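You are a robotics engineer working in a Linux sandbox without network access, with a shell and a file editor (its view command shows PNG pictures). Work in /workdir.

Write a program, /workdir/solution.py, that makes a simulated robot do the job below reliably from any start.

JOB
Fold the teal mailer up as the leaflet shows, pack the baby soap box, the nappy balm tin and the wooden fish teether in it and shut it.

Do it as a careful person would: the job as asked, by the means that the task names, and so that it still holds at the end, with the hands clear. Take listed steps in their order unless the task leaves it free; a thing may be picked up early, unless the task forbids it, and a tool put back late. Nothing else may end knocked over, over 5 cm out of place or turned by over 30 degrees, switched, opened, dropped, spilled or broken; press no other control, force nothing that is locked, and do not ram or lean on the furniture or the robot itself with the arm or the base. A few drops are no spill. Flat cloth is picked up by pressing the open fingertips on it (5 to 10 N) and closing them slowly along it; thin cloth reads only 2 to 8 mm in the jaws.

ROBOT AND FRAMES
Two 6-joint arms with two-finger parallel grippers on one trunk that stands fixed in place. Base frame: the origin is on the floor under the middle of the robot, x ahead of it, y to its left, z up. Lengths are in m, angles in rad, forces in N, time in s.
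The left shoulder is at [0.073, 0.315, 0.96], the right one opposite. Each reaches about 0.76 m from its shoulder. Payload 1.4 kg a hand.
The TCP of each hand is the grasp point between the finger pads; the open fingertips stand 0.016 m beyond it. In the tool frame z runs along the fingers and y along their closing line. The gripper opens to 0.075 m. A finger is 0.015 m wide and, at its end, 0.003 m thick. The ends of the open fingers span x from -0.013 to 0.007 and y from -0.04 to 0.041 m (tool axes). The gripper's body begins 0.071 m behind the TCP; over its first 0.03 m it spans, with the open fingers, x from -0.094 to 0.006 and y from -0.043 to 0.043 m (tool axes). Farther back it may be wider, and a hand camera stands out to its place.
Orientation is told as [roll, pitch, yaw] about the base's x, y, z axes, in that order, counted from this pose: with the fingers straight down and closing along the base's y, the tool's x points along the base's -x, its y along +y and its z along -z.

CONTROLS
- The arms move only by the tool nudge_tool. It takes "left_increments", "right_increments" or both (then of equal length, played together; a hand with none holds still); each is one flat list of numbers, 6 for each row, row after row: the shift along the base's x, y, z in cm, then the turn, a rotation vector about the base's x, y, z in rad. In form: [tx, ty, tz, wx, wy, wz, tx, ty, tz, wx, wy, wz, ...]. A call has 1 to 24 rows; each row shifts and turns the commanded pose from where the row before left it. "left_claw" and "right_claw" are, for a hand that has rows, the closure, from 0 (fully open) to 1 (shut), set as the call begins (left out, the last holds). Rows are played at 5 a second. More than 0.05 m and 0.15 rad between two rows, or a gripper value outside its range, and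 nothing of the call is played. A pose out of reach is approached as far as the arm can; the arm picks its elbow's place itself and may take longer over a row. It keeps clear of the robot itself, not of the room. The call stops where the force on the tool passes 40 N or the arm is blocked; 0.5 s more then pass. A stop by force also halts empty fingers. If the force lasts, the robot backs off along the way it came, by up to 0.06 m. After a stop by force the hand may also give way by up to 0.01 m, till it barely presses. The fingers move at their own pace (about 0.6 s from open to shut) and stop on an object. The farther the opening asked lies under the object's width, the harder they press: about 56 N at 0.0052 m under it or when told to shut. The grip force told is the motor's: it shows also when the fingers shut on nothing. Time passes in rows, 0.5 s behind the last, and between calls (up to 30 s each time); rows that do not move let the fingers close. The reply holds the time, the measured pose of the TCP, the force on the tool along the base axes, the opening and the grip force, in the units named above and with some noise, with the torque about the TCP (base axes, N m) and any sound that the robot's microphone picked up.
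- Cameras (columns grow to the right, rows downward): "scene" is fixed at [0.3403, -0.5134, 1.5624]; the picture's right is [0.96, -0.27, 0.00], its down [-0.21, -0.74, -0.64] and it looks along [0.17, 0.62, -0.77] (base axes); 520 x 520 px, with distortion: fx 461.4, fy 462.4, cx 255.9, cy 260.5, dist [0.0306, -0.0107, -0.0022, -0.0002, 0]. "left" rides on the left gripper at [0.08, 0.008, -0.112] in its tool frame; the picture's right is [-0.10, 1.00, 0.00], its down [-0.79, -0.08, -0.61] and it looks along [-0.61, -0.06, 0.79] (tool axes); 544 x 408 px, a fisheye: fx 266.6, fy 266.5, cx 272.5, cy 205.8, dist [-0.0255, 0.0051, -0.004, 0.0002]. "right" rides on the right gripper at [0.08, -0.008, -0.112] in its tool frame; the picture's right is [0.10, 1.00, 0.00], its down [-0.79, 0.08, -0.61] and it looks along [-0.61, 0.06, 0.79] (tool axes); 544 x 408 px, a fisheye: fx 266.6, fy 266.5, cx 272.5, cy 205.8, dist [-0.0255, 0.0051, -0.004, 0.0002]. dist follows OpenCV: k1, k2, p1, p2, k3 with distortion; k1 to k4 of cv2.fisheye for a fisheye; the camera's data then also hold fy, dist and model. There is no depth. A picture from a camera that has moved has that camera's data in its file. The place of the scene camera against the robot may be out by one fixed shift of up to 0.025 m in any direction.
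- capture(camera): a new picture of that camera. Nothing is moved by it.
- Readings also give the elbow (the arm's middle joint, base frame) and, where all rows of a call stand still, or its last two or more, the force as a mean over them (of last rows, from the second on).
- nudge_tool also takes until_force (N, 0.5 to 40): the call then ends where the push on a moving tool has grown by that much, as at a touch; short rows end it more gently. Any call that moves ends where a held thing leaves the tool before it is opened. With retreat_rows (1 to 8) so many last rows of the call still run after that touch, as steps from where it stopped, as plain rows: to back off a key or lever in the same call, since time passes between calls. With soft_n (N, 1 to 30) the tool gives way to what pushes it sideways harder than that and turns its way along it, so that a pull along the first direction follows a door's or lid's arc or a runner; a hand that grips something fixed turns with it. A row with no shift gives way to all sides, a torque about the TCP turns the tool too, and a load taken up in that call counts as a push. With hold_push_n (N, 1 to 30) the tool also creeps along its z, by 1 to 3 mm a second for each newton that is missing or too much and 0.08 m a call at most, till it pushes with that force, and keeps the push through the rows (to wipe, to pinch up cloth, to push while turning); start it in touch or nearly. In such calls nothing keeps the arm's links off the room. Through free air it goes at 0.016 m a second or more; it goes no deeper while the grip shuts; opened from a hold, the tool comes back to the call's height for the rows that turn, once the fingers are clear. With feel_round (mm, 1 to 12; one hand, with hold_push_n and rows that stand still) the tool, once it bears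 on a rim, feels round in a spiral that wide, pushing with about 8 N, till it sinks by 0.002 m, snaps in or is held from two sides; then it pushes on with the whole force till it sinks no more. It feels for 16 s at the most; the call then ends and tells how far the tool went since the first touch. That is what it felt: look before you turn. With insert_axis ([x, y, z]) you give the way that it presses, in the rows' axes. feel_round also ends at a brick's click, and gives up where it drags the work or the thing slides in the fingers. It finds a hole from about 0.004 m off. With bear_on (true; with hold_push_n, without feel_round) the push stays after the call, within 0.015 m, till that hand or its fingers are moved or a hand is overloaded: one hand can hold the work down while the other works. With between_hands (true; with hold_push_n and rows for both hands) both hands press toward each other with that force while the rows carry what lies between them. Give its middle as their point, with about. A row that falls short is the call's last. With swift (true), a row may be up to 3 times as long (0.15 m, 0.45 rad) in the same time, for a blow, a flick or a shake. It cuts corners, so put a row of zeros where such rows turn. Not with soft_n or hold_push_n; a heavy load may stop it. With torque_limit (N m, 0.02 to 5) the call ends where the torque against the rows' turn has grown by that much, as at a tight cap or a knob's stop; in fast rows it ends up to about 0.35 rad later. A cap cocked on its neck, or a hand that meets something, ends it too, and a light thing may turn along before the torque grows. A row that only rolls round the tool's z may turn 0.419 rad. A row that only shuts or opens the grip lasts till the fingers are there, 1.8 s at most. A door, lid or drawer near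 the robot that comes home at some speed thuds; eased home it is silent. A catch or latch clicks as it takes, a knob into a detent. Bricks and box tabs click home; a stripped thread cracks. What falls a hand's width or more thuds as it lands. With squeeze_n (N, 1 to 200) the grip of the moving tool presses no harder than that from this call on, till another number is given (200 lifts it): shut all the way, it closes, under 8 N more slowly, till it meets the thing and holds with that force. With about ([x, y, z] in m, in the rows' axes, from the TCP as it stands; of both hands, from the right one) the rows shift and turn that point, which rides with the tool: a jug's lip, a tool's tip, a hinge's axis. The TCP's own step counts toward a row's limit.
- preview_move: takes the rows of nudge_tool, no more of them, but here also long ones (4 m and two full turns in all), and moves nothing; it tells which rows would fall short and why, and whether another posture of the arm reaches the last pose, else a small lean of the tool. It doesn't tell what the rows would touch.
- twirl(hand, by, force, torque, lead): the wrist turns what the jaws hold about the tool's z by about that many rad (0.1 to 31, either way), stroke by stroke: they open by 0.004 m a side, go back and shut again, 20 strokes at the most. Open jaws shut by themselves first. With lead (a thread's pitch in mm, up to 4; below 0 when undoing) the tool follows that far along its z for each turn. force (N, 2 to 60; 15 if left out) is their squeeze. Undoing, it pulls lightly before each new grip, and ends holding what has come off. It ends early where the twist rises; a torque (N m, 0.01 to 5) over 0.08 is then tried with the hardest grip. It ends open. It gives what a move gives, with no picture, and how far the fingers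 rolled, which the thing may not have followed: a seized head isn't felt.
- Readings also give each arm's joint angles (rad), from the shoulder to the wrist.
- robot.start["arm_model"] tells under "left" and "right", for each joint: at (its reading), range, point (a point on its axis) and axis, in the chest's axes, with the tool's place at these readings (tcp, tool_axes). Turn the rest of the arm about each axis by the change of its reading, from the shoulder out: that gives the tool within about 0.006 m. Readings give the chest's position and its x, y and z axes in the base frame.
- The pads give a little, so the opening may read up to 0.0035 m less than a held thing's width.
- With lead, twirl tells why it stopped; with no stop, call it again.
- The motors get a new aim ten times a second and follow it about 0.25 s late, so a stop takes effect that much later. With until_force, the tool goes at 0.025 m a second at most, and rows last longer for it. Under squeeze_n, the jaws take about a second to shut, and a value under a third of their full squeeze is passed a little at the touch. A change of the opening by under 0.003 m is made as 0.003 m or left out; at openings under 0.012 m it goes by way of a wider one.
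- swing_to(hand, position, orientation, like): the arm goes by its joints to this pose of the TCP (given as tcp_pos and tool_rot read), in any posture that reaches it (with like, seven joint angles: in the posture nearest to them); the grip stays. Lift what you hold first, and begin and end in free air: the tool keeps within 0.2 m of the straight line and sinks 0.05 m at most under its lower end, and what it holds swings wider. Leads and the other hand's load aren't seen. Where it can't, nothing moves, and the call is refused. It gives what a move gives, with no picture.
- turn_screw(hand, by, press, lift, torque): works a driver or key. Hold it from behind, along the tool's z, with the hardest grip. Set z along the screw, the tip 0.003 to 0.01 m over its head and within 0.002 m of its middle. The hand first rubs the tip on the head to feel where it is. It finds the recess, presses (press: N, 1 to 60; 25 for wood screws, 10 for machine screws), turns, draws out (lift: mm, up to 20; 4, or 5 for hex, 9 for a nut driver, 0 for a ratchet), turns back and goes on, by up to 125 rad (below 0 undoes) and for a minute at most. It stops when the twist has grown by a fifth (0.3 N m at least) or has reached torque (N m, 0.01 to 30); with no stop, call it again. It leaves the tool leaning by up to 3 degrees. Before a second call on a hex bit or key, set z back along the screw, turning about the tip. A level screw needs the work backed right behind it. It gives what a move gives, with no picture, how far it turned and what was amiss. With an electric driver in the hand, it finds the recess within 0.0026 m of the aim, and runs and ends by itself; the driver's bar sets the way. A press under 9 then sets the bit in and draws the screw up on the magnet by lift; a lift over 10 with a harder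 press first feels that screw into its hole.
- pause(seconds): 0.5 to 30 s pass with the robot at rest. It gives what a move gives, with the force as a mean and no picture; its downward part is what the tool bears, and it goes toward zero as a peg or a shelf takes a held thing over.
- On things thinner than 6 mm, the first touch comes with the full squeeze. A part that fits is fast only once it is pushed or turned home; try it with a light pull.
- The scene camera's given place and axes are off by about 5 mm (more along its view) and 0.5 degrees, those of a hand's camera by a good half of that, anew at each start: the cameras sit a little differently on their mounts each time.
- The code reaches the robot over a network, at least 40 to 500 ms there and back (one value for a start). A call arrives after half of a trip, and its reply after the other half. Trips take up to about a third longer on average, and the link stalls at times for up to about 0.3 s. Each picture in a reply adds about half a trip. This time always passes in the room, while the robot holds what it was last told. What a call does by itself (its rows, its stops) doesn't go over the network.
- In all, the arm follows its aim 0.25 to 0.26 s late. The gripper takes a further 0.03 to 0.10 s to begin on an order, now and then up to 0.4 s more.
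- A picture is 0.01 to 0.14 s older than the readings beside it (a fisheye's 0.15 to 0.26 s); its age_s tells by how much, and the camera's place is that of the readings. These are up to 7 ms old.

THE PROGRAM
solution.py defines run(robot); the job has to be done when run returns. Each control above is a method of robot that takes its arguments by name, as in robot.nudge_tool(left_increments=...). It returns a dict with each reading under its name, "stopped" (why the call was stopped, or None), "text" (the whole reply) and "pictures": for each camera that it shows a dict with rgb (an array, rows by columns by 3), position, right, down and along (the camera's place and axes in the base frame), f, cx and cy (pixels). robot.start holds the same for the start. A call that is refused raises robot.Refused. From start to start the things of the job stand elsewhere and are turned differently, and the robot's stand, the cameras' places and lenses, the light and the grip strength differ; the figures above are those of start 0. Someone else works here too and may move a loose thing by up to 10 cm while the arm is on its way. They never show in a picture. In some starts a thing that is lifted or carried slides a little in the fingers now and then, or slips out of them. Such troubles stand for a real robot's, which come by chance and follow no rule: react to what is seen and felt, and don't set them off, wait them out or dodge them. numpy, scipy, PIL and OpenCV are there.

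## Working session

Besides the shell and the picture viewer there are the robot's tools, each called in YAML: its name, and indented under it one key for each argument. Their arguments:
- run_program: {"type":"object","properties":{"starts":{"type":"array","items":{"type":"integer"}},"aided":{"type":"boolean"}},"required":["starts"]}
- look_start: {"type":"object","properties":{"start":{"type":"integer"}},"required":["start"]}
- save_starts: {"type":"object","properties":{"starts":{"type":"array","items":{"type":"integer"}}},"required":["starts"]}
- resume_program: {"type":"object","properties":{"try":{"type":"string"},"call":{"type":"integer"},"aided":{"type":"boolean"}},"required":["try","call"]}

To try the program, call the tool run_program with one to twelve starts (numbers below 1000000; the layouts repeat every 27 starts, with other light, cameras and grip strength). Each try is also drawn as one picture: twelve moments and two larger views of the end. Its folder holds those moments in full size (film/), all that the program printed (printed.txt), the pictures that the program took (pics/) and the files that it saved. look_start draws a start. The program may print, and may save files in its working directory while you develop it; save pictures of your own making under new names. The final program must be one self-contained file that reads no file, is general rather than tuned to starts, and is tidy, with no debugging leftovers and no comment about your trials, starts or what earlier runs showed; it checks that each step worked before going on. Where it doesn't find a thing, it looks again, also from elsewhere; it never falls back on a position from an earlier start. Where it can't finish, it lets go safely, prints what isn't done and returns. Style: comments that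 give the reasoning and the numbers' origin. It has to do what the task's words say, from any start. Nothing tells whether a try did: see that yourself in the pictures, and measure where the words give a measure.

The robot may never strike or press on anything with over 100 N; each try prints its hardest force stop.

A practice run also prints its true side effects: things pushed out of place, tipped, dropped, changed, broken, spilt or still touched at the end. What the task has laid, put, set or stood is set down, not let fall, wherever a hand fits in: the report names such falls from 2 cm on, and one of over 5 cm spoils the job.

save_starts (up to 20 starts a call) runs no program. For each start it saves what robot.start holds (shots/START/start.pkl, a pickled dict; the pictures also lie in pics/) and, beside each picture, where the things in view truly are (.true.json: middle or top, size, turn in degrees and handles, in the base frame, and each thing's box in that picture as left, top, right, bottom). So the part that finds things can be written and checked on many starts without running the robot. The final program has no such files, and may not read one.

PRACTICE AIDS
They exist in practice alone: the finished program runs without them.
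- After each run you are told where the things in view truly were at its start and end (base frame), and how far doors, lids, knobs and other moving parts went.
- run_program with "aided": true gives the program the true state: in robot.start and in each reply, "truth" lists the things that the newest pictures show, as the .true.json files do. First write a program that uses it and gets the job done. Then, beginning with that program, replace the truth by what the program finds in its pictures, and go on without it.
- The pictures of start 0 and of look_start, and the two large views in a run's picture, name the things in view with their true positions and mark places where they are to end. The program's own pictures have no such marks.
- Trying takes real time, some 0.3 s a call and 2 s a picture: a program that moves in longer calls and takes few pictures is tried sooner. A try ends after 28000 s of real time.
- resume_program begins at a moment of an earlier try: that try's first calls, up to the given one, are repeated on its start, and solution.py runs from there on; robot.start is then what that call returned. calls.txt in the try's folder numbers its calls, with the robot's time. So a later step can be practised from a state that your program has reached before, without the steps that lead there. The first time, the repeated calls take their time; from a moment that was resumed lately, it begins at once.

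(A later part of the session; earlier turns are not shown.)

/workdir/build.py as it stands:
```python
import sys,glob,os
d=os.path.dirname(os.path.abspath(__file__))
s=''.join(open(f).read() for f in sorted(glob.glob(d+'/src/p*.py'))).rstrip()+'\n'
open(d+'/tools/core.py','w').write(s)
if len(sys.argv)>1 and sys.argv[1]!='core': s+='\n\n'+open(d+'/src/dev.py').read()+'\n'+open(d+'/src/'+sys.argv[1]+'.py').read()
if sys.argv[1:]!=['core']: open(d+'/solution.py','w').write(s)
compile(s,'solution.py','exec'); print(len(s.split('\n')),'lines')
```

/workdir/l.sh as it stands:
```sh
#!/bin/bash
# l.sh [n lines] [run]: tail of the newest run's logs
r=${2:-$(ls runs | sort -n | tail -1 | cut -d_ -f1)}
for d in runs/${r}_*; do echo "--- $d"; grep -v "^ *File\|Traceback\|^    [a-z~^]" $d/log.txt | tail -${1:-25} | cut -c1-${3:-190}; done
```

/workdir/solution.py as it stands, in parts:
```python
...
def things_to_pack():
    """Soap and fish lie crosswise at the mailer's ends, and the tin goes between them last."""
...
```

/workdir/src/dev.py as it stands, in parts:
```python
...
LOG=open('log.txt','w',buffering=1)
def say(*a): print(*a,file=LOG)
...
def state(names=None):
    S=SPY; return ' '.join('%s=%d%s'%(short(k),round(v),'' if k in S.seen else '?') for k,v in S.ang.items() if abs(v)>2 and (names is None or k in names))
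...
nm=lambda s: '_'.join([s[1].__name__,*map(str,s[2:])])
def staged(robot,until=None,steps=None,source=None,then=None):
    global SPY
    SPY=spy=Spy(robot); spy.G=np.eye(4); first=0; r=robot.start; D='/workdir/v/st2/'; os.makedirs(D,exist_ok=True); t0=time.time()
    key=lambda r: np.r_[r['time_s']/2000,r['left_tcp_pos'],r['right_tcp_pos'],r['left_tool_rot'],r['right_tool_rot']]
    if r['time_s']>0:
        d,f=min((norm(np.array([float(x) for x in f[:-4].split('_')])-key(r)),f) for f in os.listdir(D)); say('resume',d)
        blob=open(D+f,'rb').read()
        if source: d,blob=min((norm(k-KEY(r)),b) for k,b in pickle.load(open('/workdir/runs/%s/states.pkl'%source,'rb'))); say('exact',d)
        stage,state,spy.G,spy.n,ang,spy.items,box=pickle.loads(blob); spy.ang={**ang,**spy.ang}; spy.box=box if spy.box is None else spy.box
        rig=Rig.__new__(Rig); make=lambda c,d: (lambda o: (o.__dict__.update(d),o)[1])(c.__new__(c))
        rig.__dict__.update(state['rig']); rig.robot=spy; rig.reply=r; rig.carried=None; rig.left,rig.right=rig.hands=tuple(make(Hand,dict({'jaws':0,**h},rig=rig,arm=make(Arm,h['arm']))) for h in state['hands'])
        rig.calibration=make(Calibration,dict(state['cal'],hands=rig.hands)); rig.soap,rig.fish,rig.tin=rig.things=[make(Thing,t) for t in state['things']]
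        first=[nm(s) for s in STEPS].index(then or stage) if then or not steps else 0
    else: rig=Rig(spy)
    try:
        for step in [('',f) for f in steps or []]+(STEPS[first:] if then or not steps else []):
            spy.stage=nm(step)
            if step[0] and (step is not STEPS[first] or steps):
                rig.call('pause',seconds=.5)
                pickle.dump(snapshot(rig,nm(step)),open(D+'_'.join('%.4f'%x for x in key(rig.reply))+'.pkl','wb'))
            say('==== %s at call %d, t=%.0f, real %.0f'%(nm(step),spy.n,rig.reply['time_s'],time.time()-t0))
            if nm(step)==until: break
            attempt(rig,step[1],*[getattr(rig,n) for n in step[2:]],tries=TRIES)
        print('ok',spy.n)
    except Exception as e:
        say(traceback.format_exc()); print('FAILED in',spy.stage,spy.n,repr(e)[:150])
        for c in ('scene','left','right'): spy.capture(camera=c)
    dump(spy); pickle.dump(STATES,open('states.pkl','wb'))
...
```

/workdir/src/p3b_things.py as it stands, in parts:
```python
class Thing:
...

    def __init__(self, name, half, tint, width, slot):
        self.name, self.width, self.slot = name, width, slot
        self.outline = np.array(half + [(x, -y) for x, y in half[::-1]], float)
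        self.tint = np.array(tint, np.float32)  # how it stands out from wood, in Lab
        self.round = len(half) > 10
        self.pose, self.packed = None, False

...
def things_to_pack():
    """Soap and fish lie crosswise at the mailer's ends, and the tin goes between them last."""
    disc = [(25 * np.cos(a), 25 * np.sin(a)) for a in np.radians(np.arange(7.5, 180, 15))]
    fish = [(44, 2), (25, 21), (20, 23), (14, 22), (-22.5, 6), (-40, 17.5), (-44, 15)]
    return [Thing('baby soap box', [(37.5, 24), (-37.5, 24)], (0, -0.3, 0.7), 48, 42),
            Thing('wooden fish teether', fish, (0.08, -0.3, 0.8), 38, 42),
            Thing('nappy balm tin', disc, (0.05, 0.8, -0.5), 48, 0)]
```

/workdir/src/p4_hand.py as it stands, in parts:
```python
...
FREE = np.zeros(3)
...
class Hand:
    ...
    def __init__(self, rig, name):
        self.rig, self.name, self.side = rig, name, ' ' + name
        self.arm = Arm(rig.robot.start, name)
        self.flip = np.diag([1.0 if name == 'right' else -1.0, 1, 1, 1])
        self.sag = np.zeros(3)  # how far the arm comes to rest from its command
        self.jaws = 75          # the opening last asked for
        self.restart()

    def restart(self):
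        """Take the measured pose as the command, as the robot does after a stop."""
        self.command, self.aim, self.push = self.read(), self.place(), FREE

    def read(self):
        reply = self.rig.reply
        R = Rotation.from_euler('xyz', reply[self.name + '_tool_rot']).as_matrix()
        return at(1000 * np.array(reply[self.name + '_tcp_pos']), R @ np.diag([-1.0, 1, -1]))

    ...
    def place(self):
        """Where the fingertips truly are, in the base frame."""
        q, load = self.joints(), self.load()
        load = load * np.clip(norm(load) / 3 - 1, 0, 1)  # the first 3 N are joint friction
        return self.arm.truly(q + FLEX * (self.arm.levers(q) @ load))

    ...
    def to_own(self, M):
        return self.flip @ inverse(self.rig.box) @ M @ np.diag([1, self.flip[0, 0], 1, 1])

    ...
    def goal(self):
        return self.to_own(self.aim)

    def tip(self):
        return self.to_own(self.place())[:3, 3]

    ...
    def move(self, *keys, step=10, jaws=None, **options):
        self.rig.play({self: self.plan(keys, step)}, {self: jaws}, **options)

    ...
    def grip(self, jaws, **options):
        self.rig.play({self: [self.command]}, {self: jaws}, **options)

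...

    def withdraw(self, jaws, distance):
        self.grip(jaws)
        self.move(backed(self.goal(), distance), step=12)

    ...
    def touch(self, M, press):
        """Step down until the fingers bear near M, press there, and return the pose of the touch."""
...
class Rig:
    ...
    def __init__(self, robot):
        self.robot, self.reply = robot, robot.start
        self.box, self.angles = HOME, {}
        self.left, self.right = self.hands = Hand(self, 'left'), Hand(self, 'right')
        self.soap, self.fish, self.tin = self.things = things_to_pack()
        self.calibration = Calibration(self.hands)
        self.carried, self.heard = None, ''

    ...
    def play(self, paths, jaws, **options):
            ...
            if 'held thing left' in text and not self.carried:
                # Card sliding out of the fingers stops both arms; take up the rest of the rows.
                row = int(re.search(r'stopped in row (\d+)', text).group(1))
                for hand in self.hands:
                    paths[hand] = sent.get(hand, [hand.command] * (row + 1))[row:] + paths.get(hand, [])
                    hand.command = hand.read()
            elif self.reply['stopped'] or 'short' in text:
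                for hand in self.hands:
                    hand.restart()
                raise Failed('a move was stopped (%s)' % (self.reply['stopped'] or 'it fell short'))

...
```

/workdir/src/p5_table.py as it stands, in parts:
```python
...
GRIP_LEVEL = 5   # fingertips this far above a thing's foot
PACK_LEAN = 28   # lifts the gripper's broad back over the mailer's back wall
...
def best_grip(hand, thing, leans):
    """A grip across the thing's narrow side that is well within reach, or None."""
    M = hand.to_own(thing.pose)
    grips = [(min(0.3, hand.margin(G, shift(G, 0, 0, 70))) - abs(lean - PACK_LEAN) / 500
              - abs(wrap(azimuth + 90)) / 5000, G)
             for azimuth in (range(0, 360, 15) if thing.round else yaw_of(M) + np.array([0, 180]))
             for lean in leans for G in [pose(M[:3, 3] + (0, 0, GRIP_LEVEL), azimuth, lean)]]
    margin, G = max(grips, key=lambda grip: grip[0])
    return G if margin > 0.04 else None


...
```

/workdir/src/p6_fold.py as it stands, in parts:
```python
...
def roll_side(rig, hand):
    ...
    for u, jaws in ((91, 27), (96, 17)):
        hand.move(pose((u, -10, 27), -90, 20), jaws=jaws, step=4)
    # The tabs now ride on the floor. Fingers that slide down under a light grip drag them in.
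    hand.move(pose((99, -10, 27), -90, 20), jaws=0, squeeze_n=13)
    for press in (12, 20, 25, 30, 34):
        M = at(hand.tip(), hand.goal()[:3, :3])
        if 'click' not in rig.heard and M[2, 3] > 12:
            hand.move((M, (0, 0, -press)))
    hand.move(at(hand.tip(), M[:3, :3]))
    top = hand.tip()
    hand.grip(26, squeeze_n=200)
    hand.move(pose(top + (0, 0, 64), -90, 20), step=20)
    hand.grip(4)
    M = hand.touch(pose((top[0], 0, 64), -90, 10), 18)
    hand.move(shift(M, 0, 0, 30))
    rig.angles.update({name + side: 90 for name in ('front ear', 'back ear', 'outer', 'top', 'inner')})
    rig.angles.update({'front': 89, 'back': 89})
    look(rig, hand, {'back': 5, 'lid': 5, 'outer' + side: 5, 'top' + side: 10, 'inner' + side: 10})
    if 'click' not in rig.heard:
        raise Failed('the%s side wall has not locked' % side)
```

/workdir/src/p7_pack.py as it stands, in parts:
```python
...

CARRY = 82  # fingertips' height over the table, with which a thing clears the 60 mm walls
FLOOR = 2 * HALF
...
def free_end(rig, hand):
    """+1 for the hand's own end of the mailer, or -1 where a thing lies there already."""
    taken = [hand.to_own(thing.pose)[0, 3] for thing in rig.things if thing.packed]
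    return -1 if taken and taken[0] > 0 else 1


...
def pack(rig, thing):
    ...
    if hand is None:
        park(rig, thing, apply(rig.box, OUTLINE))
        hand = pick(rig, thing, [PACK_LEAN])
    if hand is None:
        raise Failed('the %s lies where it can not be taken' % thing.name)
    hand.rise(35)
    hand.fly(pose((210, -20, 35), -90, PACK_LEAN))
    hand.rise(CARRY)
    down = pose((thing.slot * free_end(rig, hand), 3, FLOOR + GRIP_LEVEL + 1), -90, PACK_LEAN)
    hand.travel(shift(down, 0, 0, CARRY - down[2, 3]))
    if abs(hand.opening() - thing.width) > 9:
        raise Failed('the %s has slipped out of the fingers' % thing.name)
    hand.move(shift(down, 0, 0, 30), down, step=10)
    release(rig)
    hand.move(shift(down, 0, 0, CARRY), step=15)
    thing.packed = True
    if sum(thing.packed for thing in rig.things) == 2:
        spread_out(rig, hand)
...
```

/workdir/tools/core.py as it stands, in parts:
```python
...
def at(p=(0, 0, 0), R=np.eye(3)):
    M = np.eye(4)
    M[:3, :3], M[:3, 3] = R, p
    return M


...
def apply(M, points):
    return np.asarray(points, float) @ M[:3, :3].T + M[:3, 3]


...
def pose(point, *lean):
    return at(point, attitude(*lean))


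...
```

```bash
cd /workdir; ./l.sh 400 | grep -v "fold_ears:\|roll_side:13[67]" | tail -100
```

```text
--- runs/100_start13
resume 0.00028284271247464184
==== roll_side_left at call 331, t=499, real 0
#349 look roll_side left 284/304 err (2 1 -0.1) moved (2 0 -0.3) front 88/90 back 79/80 lid -25/-26? ol 84/84 | off:  
  #356 roll_side:1381 l [78 -7 67] lag [-1 -3 -9] F [ 0 -1 25] op 22.2 il=20 tl=75 ol=90 back=82 box(-0 0 0.0)
  #358 roll_side:1382 l [80 -9 71] lag [-2 -1  1] F [1 0 0] op 22.2 il=16 tl=66 ol=90 back=82 box(-0 0 0.0)
  #360 roll_side:1383 l [92 -8 73] lag [ 1 -2 -1] F [-2  3  1] op 54.2 il=17 tl=72 ol=82 back=82 box(-0 0 0.1)
  #362 roll_side:1384 l [91 -9 54] lag [ 2 -1 -5] F [-2 -1  4] op 54.2 il=34 tl=77 ol=84 back=83 box(-0 0 0.1)
  #364 roll_side:1385 l [92 -9 38] lag [ 3 -1 -3] F [ 1 -2  3] op 44.2 il=44 tl=88 ol=88 back=84 box(-0 0 0.1)
  #366 roll_side:1387 l [83 -9 27] lag [ 0 -1 -2] F [-1  3  2] op 44.2 il=47 tl=90 ol=88 back=84 box(-0 0 0.1)
  #368 roll_side:1389 l [92 -8 27] lag [-1 -2  0] F [-1  2 -1] op 27.0 il=63 tl=92 ol=90 back=85 box(-1 0 0.0)
   ! 369 stopped in row 2 (left hand): the held thing left the tool; the commanded pose is now the measured one
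  #371 roll_side:1389 l [95 -9 26] lag [ 1 -1  1] F [-1  3  0] op 17.3 il=93 tl=76 ol=90 back=85 box(-1 0 0.0)
  #373 roll_side:1391 l [97 -9 26] lag [ 2 -1  1] F [0 2 2] op 14.0 il=101 tl=71 ol=90 back=85 box(-1 0 0.0)
  #375 roll_side:1395 l [97 -9 26] lag [ 0 -1  1] F [ 3  0 12] op 12.5 il=106 tl=69 ol=90 back=85 box(-1 0 0.0)
  #377 roll_side:1395 l [ 99 -15  16] lag [-3  6 10] F [1 1 7] op 9.2 il=104 tl=76 ol=90 back=85 box(-1 0 0.0)
   ! 378 heard: click, click
  #379 roll_side:1395 l [ 98 -17   7] lag [1 2 9] F [ 0  3 10] op 9.5 il=100 tl=81 ol=90 back=87 box(-1 0 0.0)
  #381 roll_side:1396 l [ 99 -17   6] lag [-1  1  2] F [ 3 -2 -1] op 9.2 il=100 tl=81 ol=90 back=88 box(-1 0 0.0)
  #383 roll_side:1398 l [101 -17   6] lag [-3  1  1] F [1 0 1] op 26.2 il=99 tl=80 ol=90 back=88 box(-1 0 0.0)
  #385 roll_side:1399 l [ 97 -19  66] lag [2 1 4] F [ 0  1 -3] op 26.2 il=99 tl=80 ol=90 back=88 box(-1 0 0.0)
  #387 roll_side:1400 l [ 97 -18  66] lag [2 1 3] F [ 0  0 -1] op 4.5 il=99 tl=80 ol=90 back=88 box(-1 0 0.0)
#393 touch left [93.9  0.6 64.7] F [ 2.  1. 18.]
  #395 roll_side:1402 l [92 -2 91] lag [2 3 3] F [ 0  0 -1] op 4.5 il=91 tl=88 ol=90 back=88 box(-1 0 0.0)
#398 look roll_side left 160/175 err (1 2 0.2) moved (-0 2 -0.1) back 88/88 lid -27/-26 ol 90/90? tl 90/88 il 90/91 | off:  
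==== fold_ears_right at call 400, t=563, real 108
  #401 hold_front:1295 r [ 62 -70  16] lag [-24  17  19] F [1 0 7] op 23.5 
  #402 hold_front:1295 r [ 65 -56  72] lag [-2  3  6] F [-1  0 -2] op 23.5 
  #403 hold_front:1296 r [ 65 -56 124] lag [-2  2  6] F [-2  0 -1] op 23.5 
  #404 hold_front:1296 r [324 -55 197] lag [0 2 3] F [ 0 -3 -2] op 23.5 
#407 look hold_front left 305/327 err (1 4 -0.1) moved (3 -3 -0.6) front 87/90 back 87/88 lid -25/-26 | off:  
  #409 hold_front:1298 l [ 45 -55  97] lag [0 0 0] F [-1  0  2] op 29.5 
  #410 hold_front:1299 l [ 45 -55  37] lag [0 1 0] F [-1  0  2] op 29.5 
  #411 hold_front:1300 l [ 45 -55  37] lag [0 1 1] F [ 1 -1  1] op 2.5 
#416 touch left [ 44.8 -55.7  38.2] F [-1.  1. 12.]
#419 look fold_ears right 219/231 err (1 2 -0.1) moved (0 -1 -0.1) front 87/90 back 89/88 lid -26/-26 ber -22/-18? | off:  
#434 look fold_ears right 273/309 err (-1 1 -0.0) moved (-4 3 1.5) front 87/89 back 88/88 lid -29/-29? fer 86/90 ber 78/79? | off:  
==== roll_side_right at call 436, t=623, real 174
#454 look roll_side right 246/279 err (-2 0 0.2) moved (2 -1 -1.7) front 88/89 back 87/88? lid -28/-29? or 88/89 | off:  
  #461 roll_side:1381 r [78 -9 61] lag [-1 -1 -3] F [-1  0 16] op 22.2 il=91 tl=88 ol=90 back=88? ir=6 tr=100 or=90 box(0 0 0.1)
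  #463 roll_side:1382 r [ 80 -10  70] lag [-2  0  2] F [-1  1  0] op 22.2 il=91 tl=88 ol=90 back=88? ir=3 tr=76 or=90 box(0 0 0.1)
  #465 roll_side:1383 r [ 94 -10  72] lag [0 0 0] F [-2  3  0] op 54.2 il=91 tl=88 ol=90 back=88? ir=5 tr=84 or=80 box(0 0 0.1)
  #467 roll_side:1384 r [ 93 -10  54] lag [ 0  0 -5] F [0 0 6] op 54.2 il=91 tl=88 ol=90 back=88? ir=27 tr=84 or=79 box(0 0 0.1)
  #469 roll_side:1385 r [91 -9 37] lag [ 3 -1 -2] F [-1  0  3] op 44.2 il=91 tl=88 ol=90 back=88? ir=47 tr=84 or=86 box(0 0 0.1)
  #471 roll_side:1387 r [ 83 -10  26] lag [ 0  0 -1] F [0 1 1] op 44.2 il=91 tl=88 ol=90 back=88 ir=42 tr=94 or=89 box(1 0 0.1)
  #473 roll_side:1389 r [92 -9 26] lag [-1 -1  1] F [ 1 -2 -1] op 25.5 il=91 tl=88 ol=90 back=88 ir=56 tr=99 or=90 box(1 0 0.3)
   ! 474 stopped in row 2 (right hand): the held thing left the tool; the commanded pose is now the measured one
  #476 roll_side:1389 r [ 96 -11  28] lag [ 0  1 -1] F [ 0  3 -1] op 15.2 il=91 tl=88 ol=90 back=88? ir=97 tr=73 or=90 box(1 1 0.0)
  #478 roll_side:1391 r [ 97 -10  29] lag [ 2  0 -2] F [0 2 0] op 14.0 il=91 tl=88 ol=90 back=88? ir=100 tr=71 or=90 box(1 1 0.0)
  #480 roll_side:1395 r [98 -9 28] lag [-1 -1  0] F [0 2 5] op 12.3 il=91 tl=88 ol=90 back=88? ir=105 tr=69 or=90 box(1 1 0.0)
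  #482 roll_side:1395 r [ 98 -10  27] lag [0 0 1] F [ 0  1 13] op 12.3 il=91 tl=88 ol=90 back=88? ir=105 tr=69 or=90 box(1 1 0.0)
  #484 roll_side:1395 r [101 -15  19] lag [-3  5  9] F [-1  2  7] op 9.0 il=91 tl=88 ol=90 back=87 ir=108 tr=72 or=90 box(1 1 -0.3)
   ! 485 heard: click, click
  #486 roll_side:1395 r [100 -15  13] lag [1 1 5] F [-2  3 15] op 9.2 il=91 tl=88 ol=90 back=89 ir=99 tr=81 or=90 box(1 1 -0.3)
  #488 roll_side:1396 r [100 -16  13] lag [0 0 0] F [ 2 -3  0] op 9.2 il=91 tl=88 ol=90 back=89 ir=99 tr=81 or=90 box(1 1 -0.3)
  #490 roll_side:1398 r [ 99 -15  14] lag [ 1  0 -1] F [ 0  0 -2] op 26.0 il=91 tl=88 ol=90 back=89 ir=98 tr=81 or=90 box(1 1 -0.3)
  #492 roll_side:1399 r [ 98 -14  77] lag [ 2 -1  0] F [-1  0 -2] op 26.0 il=91 tl=88 ol=90 back=89? ir=98 tr=81 or=90 box(1 1 -0.3)
  #494 roll_side:1400 r [ 98 -14  78] lag [ 2 -2 -1] F [ 1  0 -1] op 4.3 il=91 tl=88 ol=90 back=89? ir=98 tr=81 or=90 box(1 1 -0.3)
#502 touch right [95.5  4.7 63.5] F [ 1. -2. 14.]
  #504 roll_side:1402 r [94  7 95] lag [ 1 -2 -1] F [-2  2 -1] op 4.3 il=91 tl=88 ol=90 back=89? ir=98 tr=82 or=90 box(1 1 0.0)
#507 look roll_side right 165/181 err (-0 1 0.0) moved (1 1 -0.1) back 88/89 lid -28/-28 or 89/90? tr 90/82 ir 90/98 | off:  
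==== pack_soap at call 509, t=690, real 279
  #511 pack:1443 l [ 66 -72  21] lag [-22  19  17] F [0 0 7] op 23.5 soap(-360 119 9 y-177 t0) balm(-492 93 9 y70 t0) fish(304 169 9 y-89 t0) box(-2 -6 1.3)
  #513 pack:1443 l [ 71 -57  77] lag [-2  4  4] F [ 0  0 -1] op 23.5 soap(-359 123 9 y-177 t0) balm(-491 97 9 y70 t0) fish(305 169 9 y-89 t0) box(-3 -8 1.6)
  #515 pack:1445 r [322 -36 201] lag [ 1 -1 -1] F [-1  0 -2] op 4.3 soap(-359 123 9 y-177 t0) balm(-491 97 9 y70 t0) fish(305 169 9 y-89 t0) box(-3 -8 1.6)
  #517 pack:1446 l [ 72 -56 126] lag [-3  3  4] F [ 0  0 -2] op 23.5 soap(-359 123 9 y-177 t0) balm(-491 97 9 y70 t0) fish(305 170 9 y-89 t0) box(-3 -8 1.5)
#520 look pack left 261/329 err (1 3 0.4) moved (-2 -4 2.1) back 89/89 lid -28/-28 | off:  
  #523 sight_thing:1004 l [364 121  74] lag [-3  2  1] F [0 0 1] op 75.0 soap(-359 124 9 y-177 t0) balm(-490 99 9 y70 t0) fish(306 169 9 y-89 t0) box(-0 -0 0.1)
#525 seek soap 130 1.39 [517. 354.] err (-1 0 -179.5)
  #527 pick:1034 l [361 122   6] lag [-2  1 -1] F [ 0 -1  1] op 75.0 soap(-359 124 9 y-177 t0) balm(-490 99 9 y70 t0) fish(306 169 9 y-89 t0) box(-0 -0 0.1)
  #529 pick:1036 l [361 123   5] lag [-2  0  0] F [0 0 1] op 47.8 soap(-359 124 10 y-177 t0) balm(-490 99 9 y70 t0) fish(306 169 9 y-89 t0) box(-0 -0 0.1)
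#529 picked baby soap box 47.8
  #531 pack:1454 l [360 121  31] lag [-2  2  4] F [ 0  0 -3] op 47.8 soap(-359 123 34 y-177 t1) balm(-490 99 9 y70 t0) fish(306 169 9 y-89 t0) box(-0 -0 0.1)
  #533 pack:1455 l [210 -23  33] lag [0 3 2] F [-1  1  0] op 47.8 soap(-211 -22 38 y-91 t1) balm(-491 97 9 y70 t0) fish(305 169 9 y-89 t0) box(0 0 0.0)
  #535 pack:1456 l [211 -22  79] lag [-1  2  3] F [-1  0 -2] op 47.8 soap(-211 -22 84 y-91 t1) balm(-491 97 9 y70 t0) fish(305 169 9 y-89 t0) box(0 0 0.0)
  #537 pack:1458 l [43  3 81] lag [-1  0  1] F [ 3 -2 -1] op 47.8 soap(-43 3 85 y-91 t0) balm(-491 97 9 y70 t0) fish(305 169 9 y-89 t0) box(0 0 0.0)
  #539 pack:1461 l [43  1  9] lag [-1  2  0] F [0 0 0] op 47.8 soap(-44 1 13 y-91 t0) balm(-491 97 9 y70 t0) fish(305 169 9 y-89 t0) box(0 0 0.0)
  #541 release:1049 l [43  2  9] lag [-1  1 -1] F [0 1 1] op 59.7 soap(-44 1 12 y-91 t0) balm(-491 97 9 y70 t0) fish(305 169 9 y-89 t0) box(0 0 0.0)
#541 released soap(-44 1 12 y-91 t0) balm(-491 97 9 y70 t0) fish(305 169 9 y-89 t0)
  #543 pack:1463 l [42  2 89] lag [0 1 1] F [ 0  0 -1] op 59.7 soap(-44 1 12 y-91 t0) balm(-491 97 9 y70 t0) fish(305 169 9 y-89 t0) box(0 0 0.0)
#546 look pack left 279/353 err (-2 -0 0.0) moved (-2 -0 0.2) back 88/89 lid -27/-28 | off:  
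==== pack_fish at call 548, t=737, real 315
  #550 pack:1445 l [335 -34 201] lag [ 0  1 -1] F [1 3 2] op 59.7 soap(-44 1 12 y-91 t0) balm(-491 97 9 y70 t0) fish(305 169 9 y-89 t0) box(0 0 -0.3)
#553 look pack right 262/326 err (-0 1 -0.3) moved (-0 1 -0.5) back 89/89 lid -28/-28 | off:  
  #556 sight_thing:1004 r [305 165  77] lag [ 1  3 -2] F [ 0 -3  0] op 74.7 soap(-44 2 12 y-91 t0) balm(-490 99 9 y70 t0) fish(306 169 9 y-89 t0) box(-0 -0 0.1)
#558 seek fish 130 1.30 [ 568. -309.] err (-1 0 0.5)
  #560 pick:1034 r [305 170   8] lag [ 0  0 -3] F [1 0 1] op 74.7 soap(-44 1 12 y-91 t0) balm(-491 97 9 y70 t0) fish(305 169 9 y-89 t0) box(0 0 0.0)
  #562 pick:1036 r [305 175  10] lag [ 1 -5 -5] F [0 0 1] op 36.0 soap(-44 1 12 y-91 t0) balm(-491 97 9 y70 t0) fish(303 166 9 y-89 t0) box(0 0 0.0)
#562 picked wooden fish teether 36.0
   ! 563 stopped in row 2 (right hand): the held thing left the tool; the commanded pose is now the measured one
  #564 pack:1454 r [304 170  34] lag [0 0 0] F [ 0 -1  0] op 15.0 soap(-44 2 12 y-91 t0) balm(-490 99 9 y70 t0) fish(305 155 9 y-89 t0) box(-0 -0 0.1)
         ~~~~~^^^^^^^^^^^^^^^^^^
<run_path>.Failed: a move was stopped (stopped in row 2 (right hand): the held thing left the tool; the commanded pose is now the measured one)
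```

```bash
cd /workdir; python3 - <<'E'
def sub(p,a,b,n=1):
    s=open(p).read(); assert a in s,(p,a); open(p,'w').write(s.replace(a,b))
sub('src/p4_hand.py','''    def withdraw(self, jaws, distance):
        self.grip(jaws)
''','''    def relax(self):
        """Stop pushing, and stay where the fingertips are."""
        self.aim, self.push = self.place(), FREE
        self.move(self.goal())

    def withdraw(self, jaws, distance):
        if self.push.any():
            self.relax()
        self.grip(jaws)
''')
sub('src/p9_run.py','''        hand.restart()
''','''        hand.relax()
''')
sub('src/p3b_things.py','''    def __init__(self, name, half, tint, width, slot):
        self.name, self.width, self.slot = name, width, slot
''','''    def __init__(self, name, half, tint, width, waist, slot):
        self.name, self.slot = name, slot
        self.width, self.waist = width, waist  # how wide it is where it is gripped, and that x
''')
sub('src/p3b_things.py',"48, 42),","48, 0, 42),")
sub('src/p3b_things.py',"38, 42),","44, 15, 42),")
sub('src/p3b_things.py',"48, 0)]","48, 0, 0)]")
sub('src/p5_table.py',"for lean in leans for G in [pose(M[:3, 3] + (0, 0, GRIP_LEVEL), azimuth, lean)]]","for lean in leans for G in [pose(apply(M, (thing.waist, 0, GRIP_LEVEL)), azimuth, lean)]]")
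sub('src/p7_pack.py','''    down = pose((thing.slot * free_end(rig, hand), 3, FLOOR + GRIP_LEVEL + 1), -90, PACK_LEAN)
''','''    middle = hand.to_own(hand.aim @ rig.carried[2])[:3, 3] - hand.goal()[:3, 3]
    down = pose((thing.slot * free_end(rig, hand), 3, FLOOR) - middle, -90, PACK_LEAN)
''')
sub('src/p7_pack.py','CARRY = 82','CARRY = 80')
sub('src/p6_fold.py','''    hand.move(at(hand.tip(), M[:3, :3]))
    top = hand.tip()
    hand.grip(26, squeeze_n=200)
    hand.move(pose(top + (0, 0, 64), -90, 20), step=20)
    hand.grip(4)
    M = hand.touch(pose((top[0], 0, 64), -90, 10), 18)
''','''    hand.relax()
    u, v, _ = hand.tip()
    hand.grip(26, squeeze_n=200)
    hand.move(pose((u, v, 80), -90, 20), step=20)
    # Turned across the top strip, the fingertips are sure to bear on its inner edge.
    hand.move(pose((u - 3, -5, 75), -55, -2), jaws=0)
    M = hand.touch(pose((u - 3, -5, 63), -55, -2), 22)
''')
sub('src/dev.py','TRIES=1','TRIES=3')
sub('src/dev.py',"def staged(","""_print=print
def print(*a): _print(*a); say('PRINT',*a)
def staged(""")
E
python3 build.py x_all
```

```text
1818 lines
```

resume_program:
  try: "100_start13"
  call: 436
  aided: true

```text
start 13: the program crashed; ended at 624 s after 0 calls; force stops 0; side effects: gift mailer front is still touched; picture: runs/101_start13/film.png
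truly, at the start (base frame, m): teal mailer middle [0.377, 0.026, 0.741], turned -56.0 degrees; baby soap box middle [0.519, 0.36, 0.749], turned 94.0 degrees; teal mailer inside top [0.38, 0.029, 0.743], turned -56.0 degrees; nappy balm tin middle [0.491, 0.491, 0.749], turned -19.0 degrees; wooden fish teether middle [0.653, -0.179, 0.749], turned -90.0 degrees; teal mailer left inner wall middle [0.267, 0.19, 0.741], turned to 0.0 degrees (shut 90.0, open 0.0); teal mailer left wall top middle [0.285, 0.163, 0.741], turned to 0.0 degrees (shut 90.0, open 0.0); teal mailer left back ear middle [0.376, 0.175, 0.741], turned to 0.0 degrees (shut 90.0, open 0.0); teal mailer left outer wall middle [0.303, 0.136, 0.741], turned to -0.0 degrees (shut 90.0, open 0.0); teal mailer left lid wing middle [0.451, 0.212, 0.741], turned to 0.0 degrees (shut 90.0, open 0.0); teal mailer left front ear middle [0.24, 0.084, 0.741], turned to -0.0 degrees (shut 90.0, open 0.0); teal mailer back wall middle [0.446, 0.073, 0.741], turned to -0.0 degrees (shut 90.0, open 0.0); teal mailer lid middle [0.513, 0.118, 0.741], turned to -0.0 degrees (shut 90.0, open 0.0); teal mailer front wall middle [0.308, -0.02, 0.741], turned to -0.0 degrees (shut 90.0, open 0.0); teal mailer tuck flap middle [0.578, 0.161, 0.741], turned to -0.0 degrees (shut 90.0, open 0.0); teal mailer right front ear middle [0.378, -0.122, 0.741], turned to -0.0 degrees (shut 90.0, open 0.0)
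truly, at the end (base frame, m): teal mailer middle [0.412, -0.002, 0.742], turned -89.0 degrees; baby soap box middle [0.519, 0.36, 0.749], turned 94.0 degrees; teal mailer inside top [0.416, -0.002, 0.743], turned -89.0 degrees; nappy balm tin middle [0.491, 0.491, 0.749], turned -19.0 degrees; wooden fish teether middle [0.575, -0.304, 0.749], turned -178.0 degrees; teal mailer front wall middle [0.358, -0.003, 0.77], turned to 88.7 degrees (shut 90.0, open 0.0); teal mailer left front ear middle [0.379, 0.097, 0.77], turned to 89.5 degrees (shut 90.0, open 0.0); teal mailer left inner wall middle [0.41, 0.094, 0.771], turned to 91.0 degrees (shut 90.0, open 0.0); teal mailer left wall top middle [0.41, 0.098, 0.8], turned to 88.3 degrees (shut 90.0, open 0.0); teal mailer left outer wall middle [0.41, 0.102, 0.771], turned to 89.5 degrees (shut 90.0, open 0.0); teal mailer left back ear middle [0.441, 0.099, 0.77], turned to 89.4 degrees (shut 90.0, open 0.0); teal mailer right front ear middle [0.384, -0.103, 0.77], turned to 89.5 degrees (shut 90.0, open 0.0); teal mailer back wall middle [0.467, -0.001, 0.771], turned to 88.1 degrees (shut 90.0, open 0.0); teal mailer right wall top middle [0.416, -0.167, 0.742], turned to 0.1 degrees (shut 90.0, open 0.0); teal mailer right inner wall middle [0.417, -0.199, 0.742], turned to -0.0 degrees (shut 90.0, open 0.0); teal mailer right lid wing middle [0.495, -0.113, 0.847], turned to 10.8 degrees (shut 90.0, open 0.0)
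truly, parts that move: teal mailer left inner wall turns from 90 (shut) to 0 (open) degrees: 0 at the start, 0 to 105.6 on the way, 91 at the end; teal mailer left wall top turns from 90 (shut) to 0 (open) degrees: 0 at the start, 0 to 91.9 on the way, 88.3 at the end; teal mailer left back ear turns from 90 (shut) to 0 (open) degrees: 0 at the start, 0 to 92.4 on the way, 89.4 at the end; teal mailer left outer wall turns from 90 (shut) to 0 (open) degrees: -0 at the start, -0 to 90.4 on the way, 89.5 at the end; teal mailer left lid wing turns from 90 (shut) to 0 (open) degrees: 0 at the start, 0 to 1.3 on the way, 1.2 at the end; teal mailer left front ear turns from 90 (shut) to 0 (open) degrees: -0 at the start, -0 to 90 on the way, 89.5 at the end; teal mailer back wall turns from 90 (shut) to 0 (open) degrees: -0 at the start, -0 to 88.1 on the way, 88.1 at the end; teal mailer lid turns from 90 (shut) to 0 (open) degrees: -0 at the start, -25.9 to -0 on the way, -25.9 at the end
Traceback (most recent call last):
  File "solution.py", line 1817, in run
    def run(robot): staged(robot)
                    ~~~~~~^^^^^^^
  File "solution.py", line 1791, in staged
    d,f=min((norm(np.array([float(x) for x in f[:-4].split('_')])-key(r)),f) for f in os.listdir(D)); say('resume',d)
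                                                                                                      ~~~^^^^^^^^^^^^
  File "solution.py", line 1722, in say
    def say(*a): print(*a,file=LOG)
                 ~~~~~^^^^^^^^^^^^^
TypeError: print() got an unexpected keyword argument 'file'
```

```bash
cd /workdir; ./l.sh 400 | grep -v "fold_ears:\|roll_side:13[678]\|  #.* p[ai]ck:\|sight_thing" | tail -100
```

```text
--- runs/101_start13
```

```bash
cd /workdir; python3 - <<'E'
def sub(p,a,b,n=1):
    s=open(p).read(); assert a in s,(p,a); open(p,'w').write(s.replace(a,b))
sub('src/dev.py',"def say(*a): print(*a,file=LOG)","def say(*a): _print(*a,file=LOG)")
sub('src/dev.py',"rig.soap,rig.fish,rig.tin=rig.things=[make(Thing,t) for t in state['things']]","rig.soap,rig.fish,rig.tin=rig.things=things_to_pack()\n        for a,b in zip(rig.things,state['things']): a.pose,a.packed=b['pose'],b['packed']")
E
cat > tools/ed.py <<'E'
def sub(p,a,b):
    p='/workdir/src/'+p; import glob; p=glob.glob(p+'*.py')[0] if not p.endswith('.py') else p
    s=open(p).read(); assert s.count(a)>=1,(p,a); open(p,'w').write(s.replace(a,b))
def between(p,a,b,new):
    p='/workdir/src/'+p; import glob; p=glob.glob(p+'*.py')[0] if not p.endswith('.py') else p
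    s=open(p).read(); i=s.index(a); j=s.index(b,i) if b else len(s); open(p,'w').write(s[:i]+new+s[j:])
E
python3 build.py x_all; python3 -m pyflakes solution.py 2>&1 | head
```

```text
1819 lines
python3.13: No module named pyflakes
```

resume_program:
  try: "100_start13"
  call: 436
  aided: true

```text
start 13: the program ran to its end; ended at 995 s after 334 calls; force stops 0; side effects: none; picture: runs/102_start13/film.png
truly, at the start (base frame, m): teal mailer middle [0.377, 0.026, 0.741], turned -56.0 degrees; baby soap box middle [0.519, 0.36, 0.749], turned 94.0 degrees; teal mailer inside top [0.38, 0.029, 0.743], turned -56.0 degrees; nappy balm tin middle [0.491, 0.491, 0.749], turned -19.0 degrees; wooden fish teether middle [0.653, -0.179, 0.749], turned -90.0 degrees; teal mailer left inner wall middle [0.267, 0.19, 0.741], turned to 0.0 degrees (shut 90.0, open 0.0); teal mailer left wall top middle [0.285, 0.163, 0.741], turned to 0.0 degrees (shut 90.0, open 0.0); teal mailer left back ear middle [0.376, 0.175, 0.741], turned to 0.0 degrees (shut 90.0, open 0.0); teal mailer left outer wall middle [0.303, 0.136, 0.741], turned to -0.0 degrees (shut 90.0, open 0.0); teal mailer left lid wing middle [0.451, 0.212, 0.741], turned to 0.0 degrees (shut 90.0, open 0.0); teal mailer left front ear middle [0.24, 0.084, 0.741], turned to -0.0 degrees (shut 90.0, open 0.0); teal mailer back wall middle [0.446, 0.073, 0.741], turned to -0.0 degrees (shut 90.0, open 0.0); teal mailer lid middle [0.513, 0.118, 0.741], turned to -0.0 degrees (shut 90.0, open 0.0); teal mailer front wall middle [0.308, -0.02, 0.741], turned to -0.0 degrees (shut 90.0, open 0.0); teal mailer tuck flap middle [0.578, 0.161, 0.741], turned to -0.0 degrees (shut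 90.0, open 0.0); teal mailer right front ear middle [0.378, -0.122, 0.741], turned to -0.0 degrees (shut 90.0, open 0.0)
truly, at the end (base frame, m): teal mailer middle [0.403, -0.007, 0.741], turned -90.0 degrees; baby soap box middle [0.406, 0.053, 0.752], turned 176.0 degrees; teal mailer inside top [0.407, -0.007, 0.743], turned -90.0 degrees; nappy balm tin middle [0.406, -0.006, 0.752], turned -15.0 degrees; wooden fish teether middle [0.404, -0.067, 0.752], turned -178.0 degrees; teal mailer right lid wing middle [0.444, -0.102, 0.855], turned to 83.1 degrees (shut 90.0, open 0.0); teal mailer left lid wing middle [0.444, 0.087, 0.855], turned to 82.2 degrees (shut 90.0, open 0.0); teal mailer right wall top middle [0.403, -0.108, 0.799], turned to 93.4 degrees (shut 90.0, open 0.0); teal mailer left wall top middle [0.403, 0.093, 0.8], turned to 87.5 degrees (shut 90.0, open 0.0); teal mailer right outer wall middle [0.403, -0.111, 0.771], turned to 89.5 degrees (shut 90.0, open 0.0); teal mailer left outer wall middle [0.403, 0.096, 0.771], turned to 89.5 degrees (shut 90.0, open 0.0); teal mailer right inner wall middle [0.403, -0.104, 0.771], turned to 85.9 degrees (shut 90.0, open 0.0); teal mailer left inner wall middle [0.403, 0.089, 0.771], turned to 91.8 degrees (shut 90.0, open 0.0); teal mailer tuck flap middle [0.452, -0.007, 0.917], turned to 66.5 degrees (shut 90.0, open 0.0); teal mailer lid middle [0.465, -0.007, 0.851], turned to -9.8 degrees (shut 90.0, open 0.0); teal mailer front wall middle [0.349, -0.007, 0.77], turned to 89.6 degrees (shut 90.0, open 0.0)
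truly, parts that move: teal mailer left inner wall turns from 90 (shut) to 0 (open) degrees: 0 at the start, 0 to 91.8 on the way, 91.8 at the end; teal mailer left wall top turns from 90 (shut) to 0 (open) degrees: 0 at the start, 0 to 88.3 on the way, 87.5 at the end; teal mailer left back ear turns from 90 (shut) to 0 (open) degrees: 0 at the start, 0 to 90.1 on the way, 90 at the end; teal mailer left outer wall turns from 90 (shut) to 0 (open) degrees: -0 at the start, -0 to 90.5 on the way, 89.5 at the end; teal mailer left lid wing turns from 90 (shut) to 0 (open) degrees: 0 at the start, 0 to 157.7 on the way, 82.2 at the end; teal mailer left front ear turns from 90 (shut) to 0 (open) degrees: -0 at the start, -0 to 90.1 on the way, 90 at the end; teal mailer back wall turns from 90 (shut) to 0 (open) degrees: -0 at the start, -0 to 91.3 on the way, 90.4 at the end; teal mailer lid turns from 90 (shut) to 0 (open) degrees: -0 at the start, -44.4 to 0.9 on the way, -9.8 at the end
lower_lid: a pose is out of the reach of the right arm; trying again
lower_lid: a pose is out of the reach of the right arm; trying again
FAILED in lower_lid 767 Failed('a pose is out of the reach of the right arm')
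```

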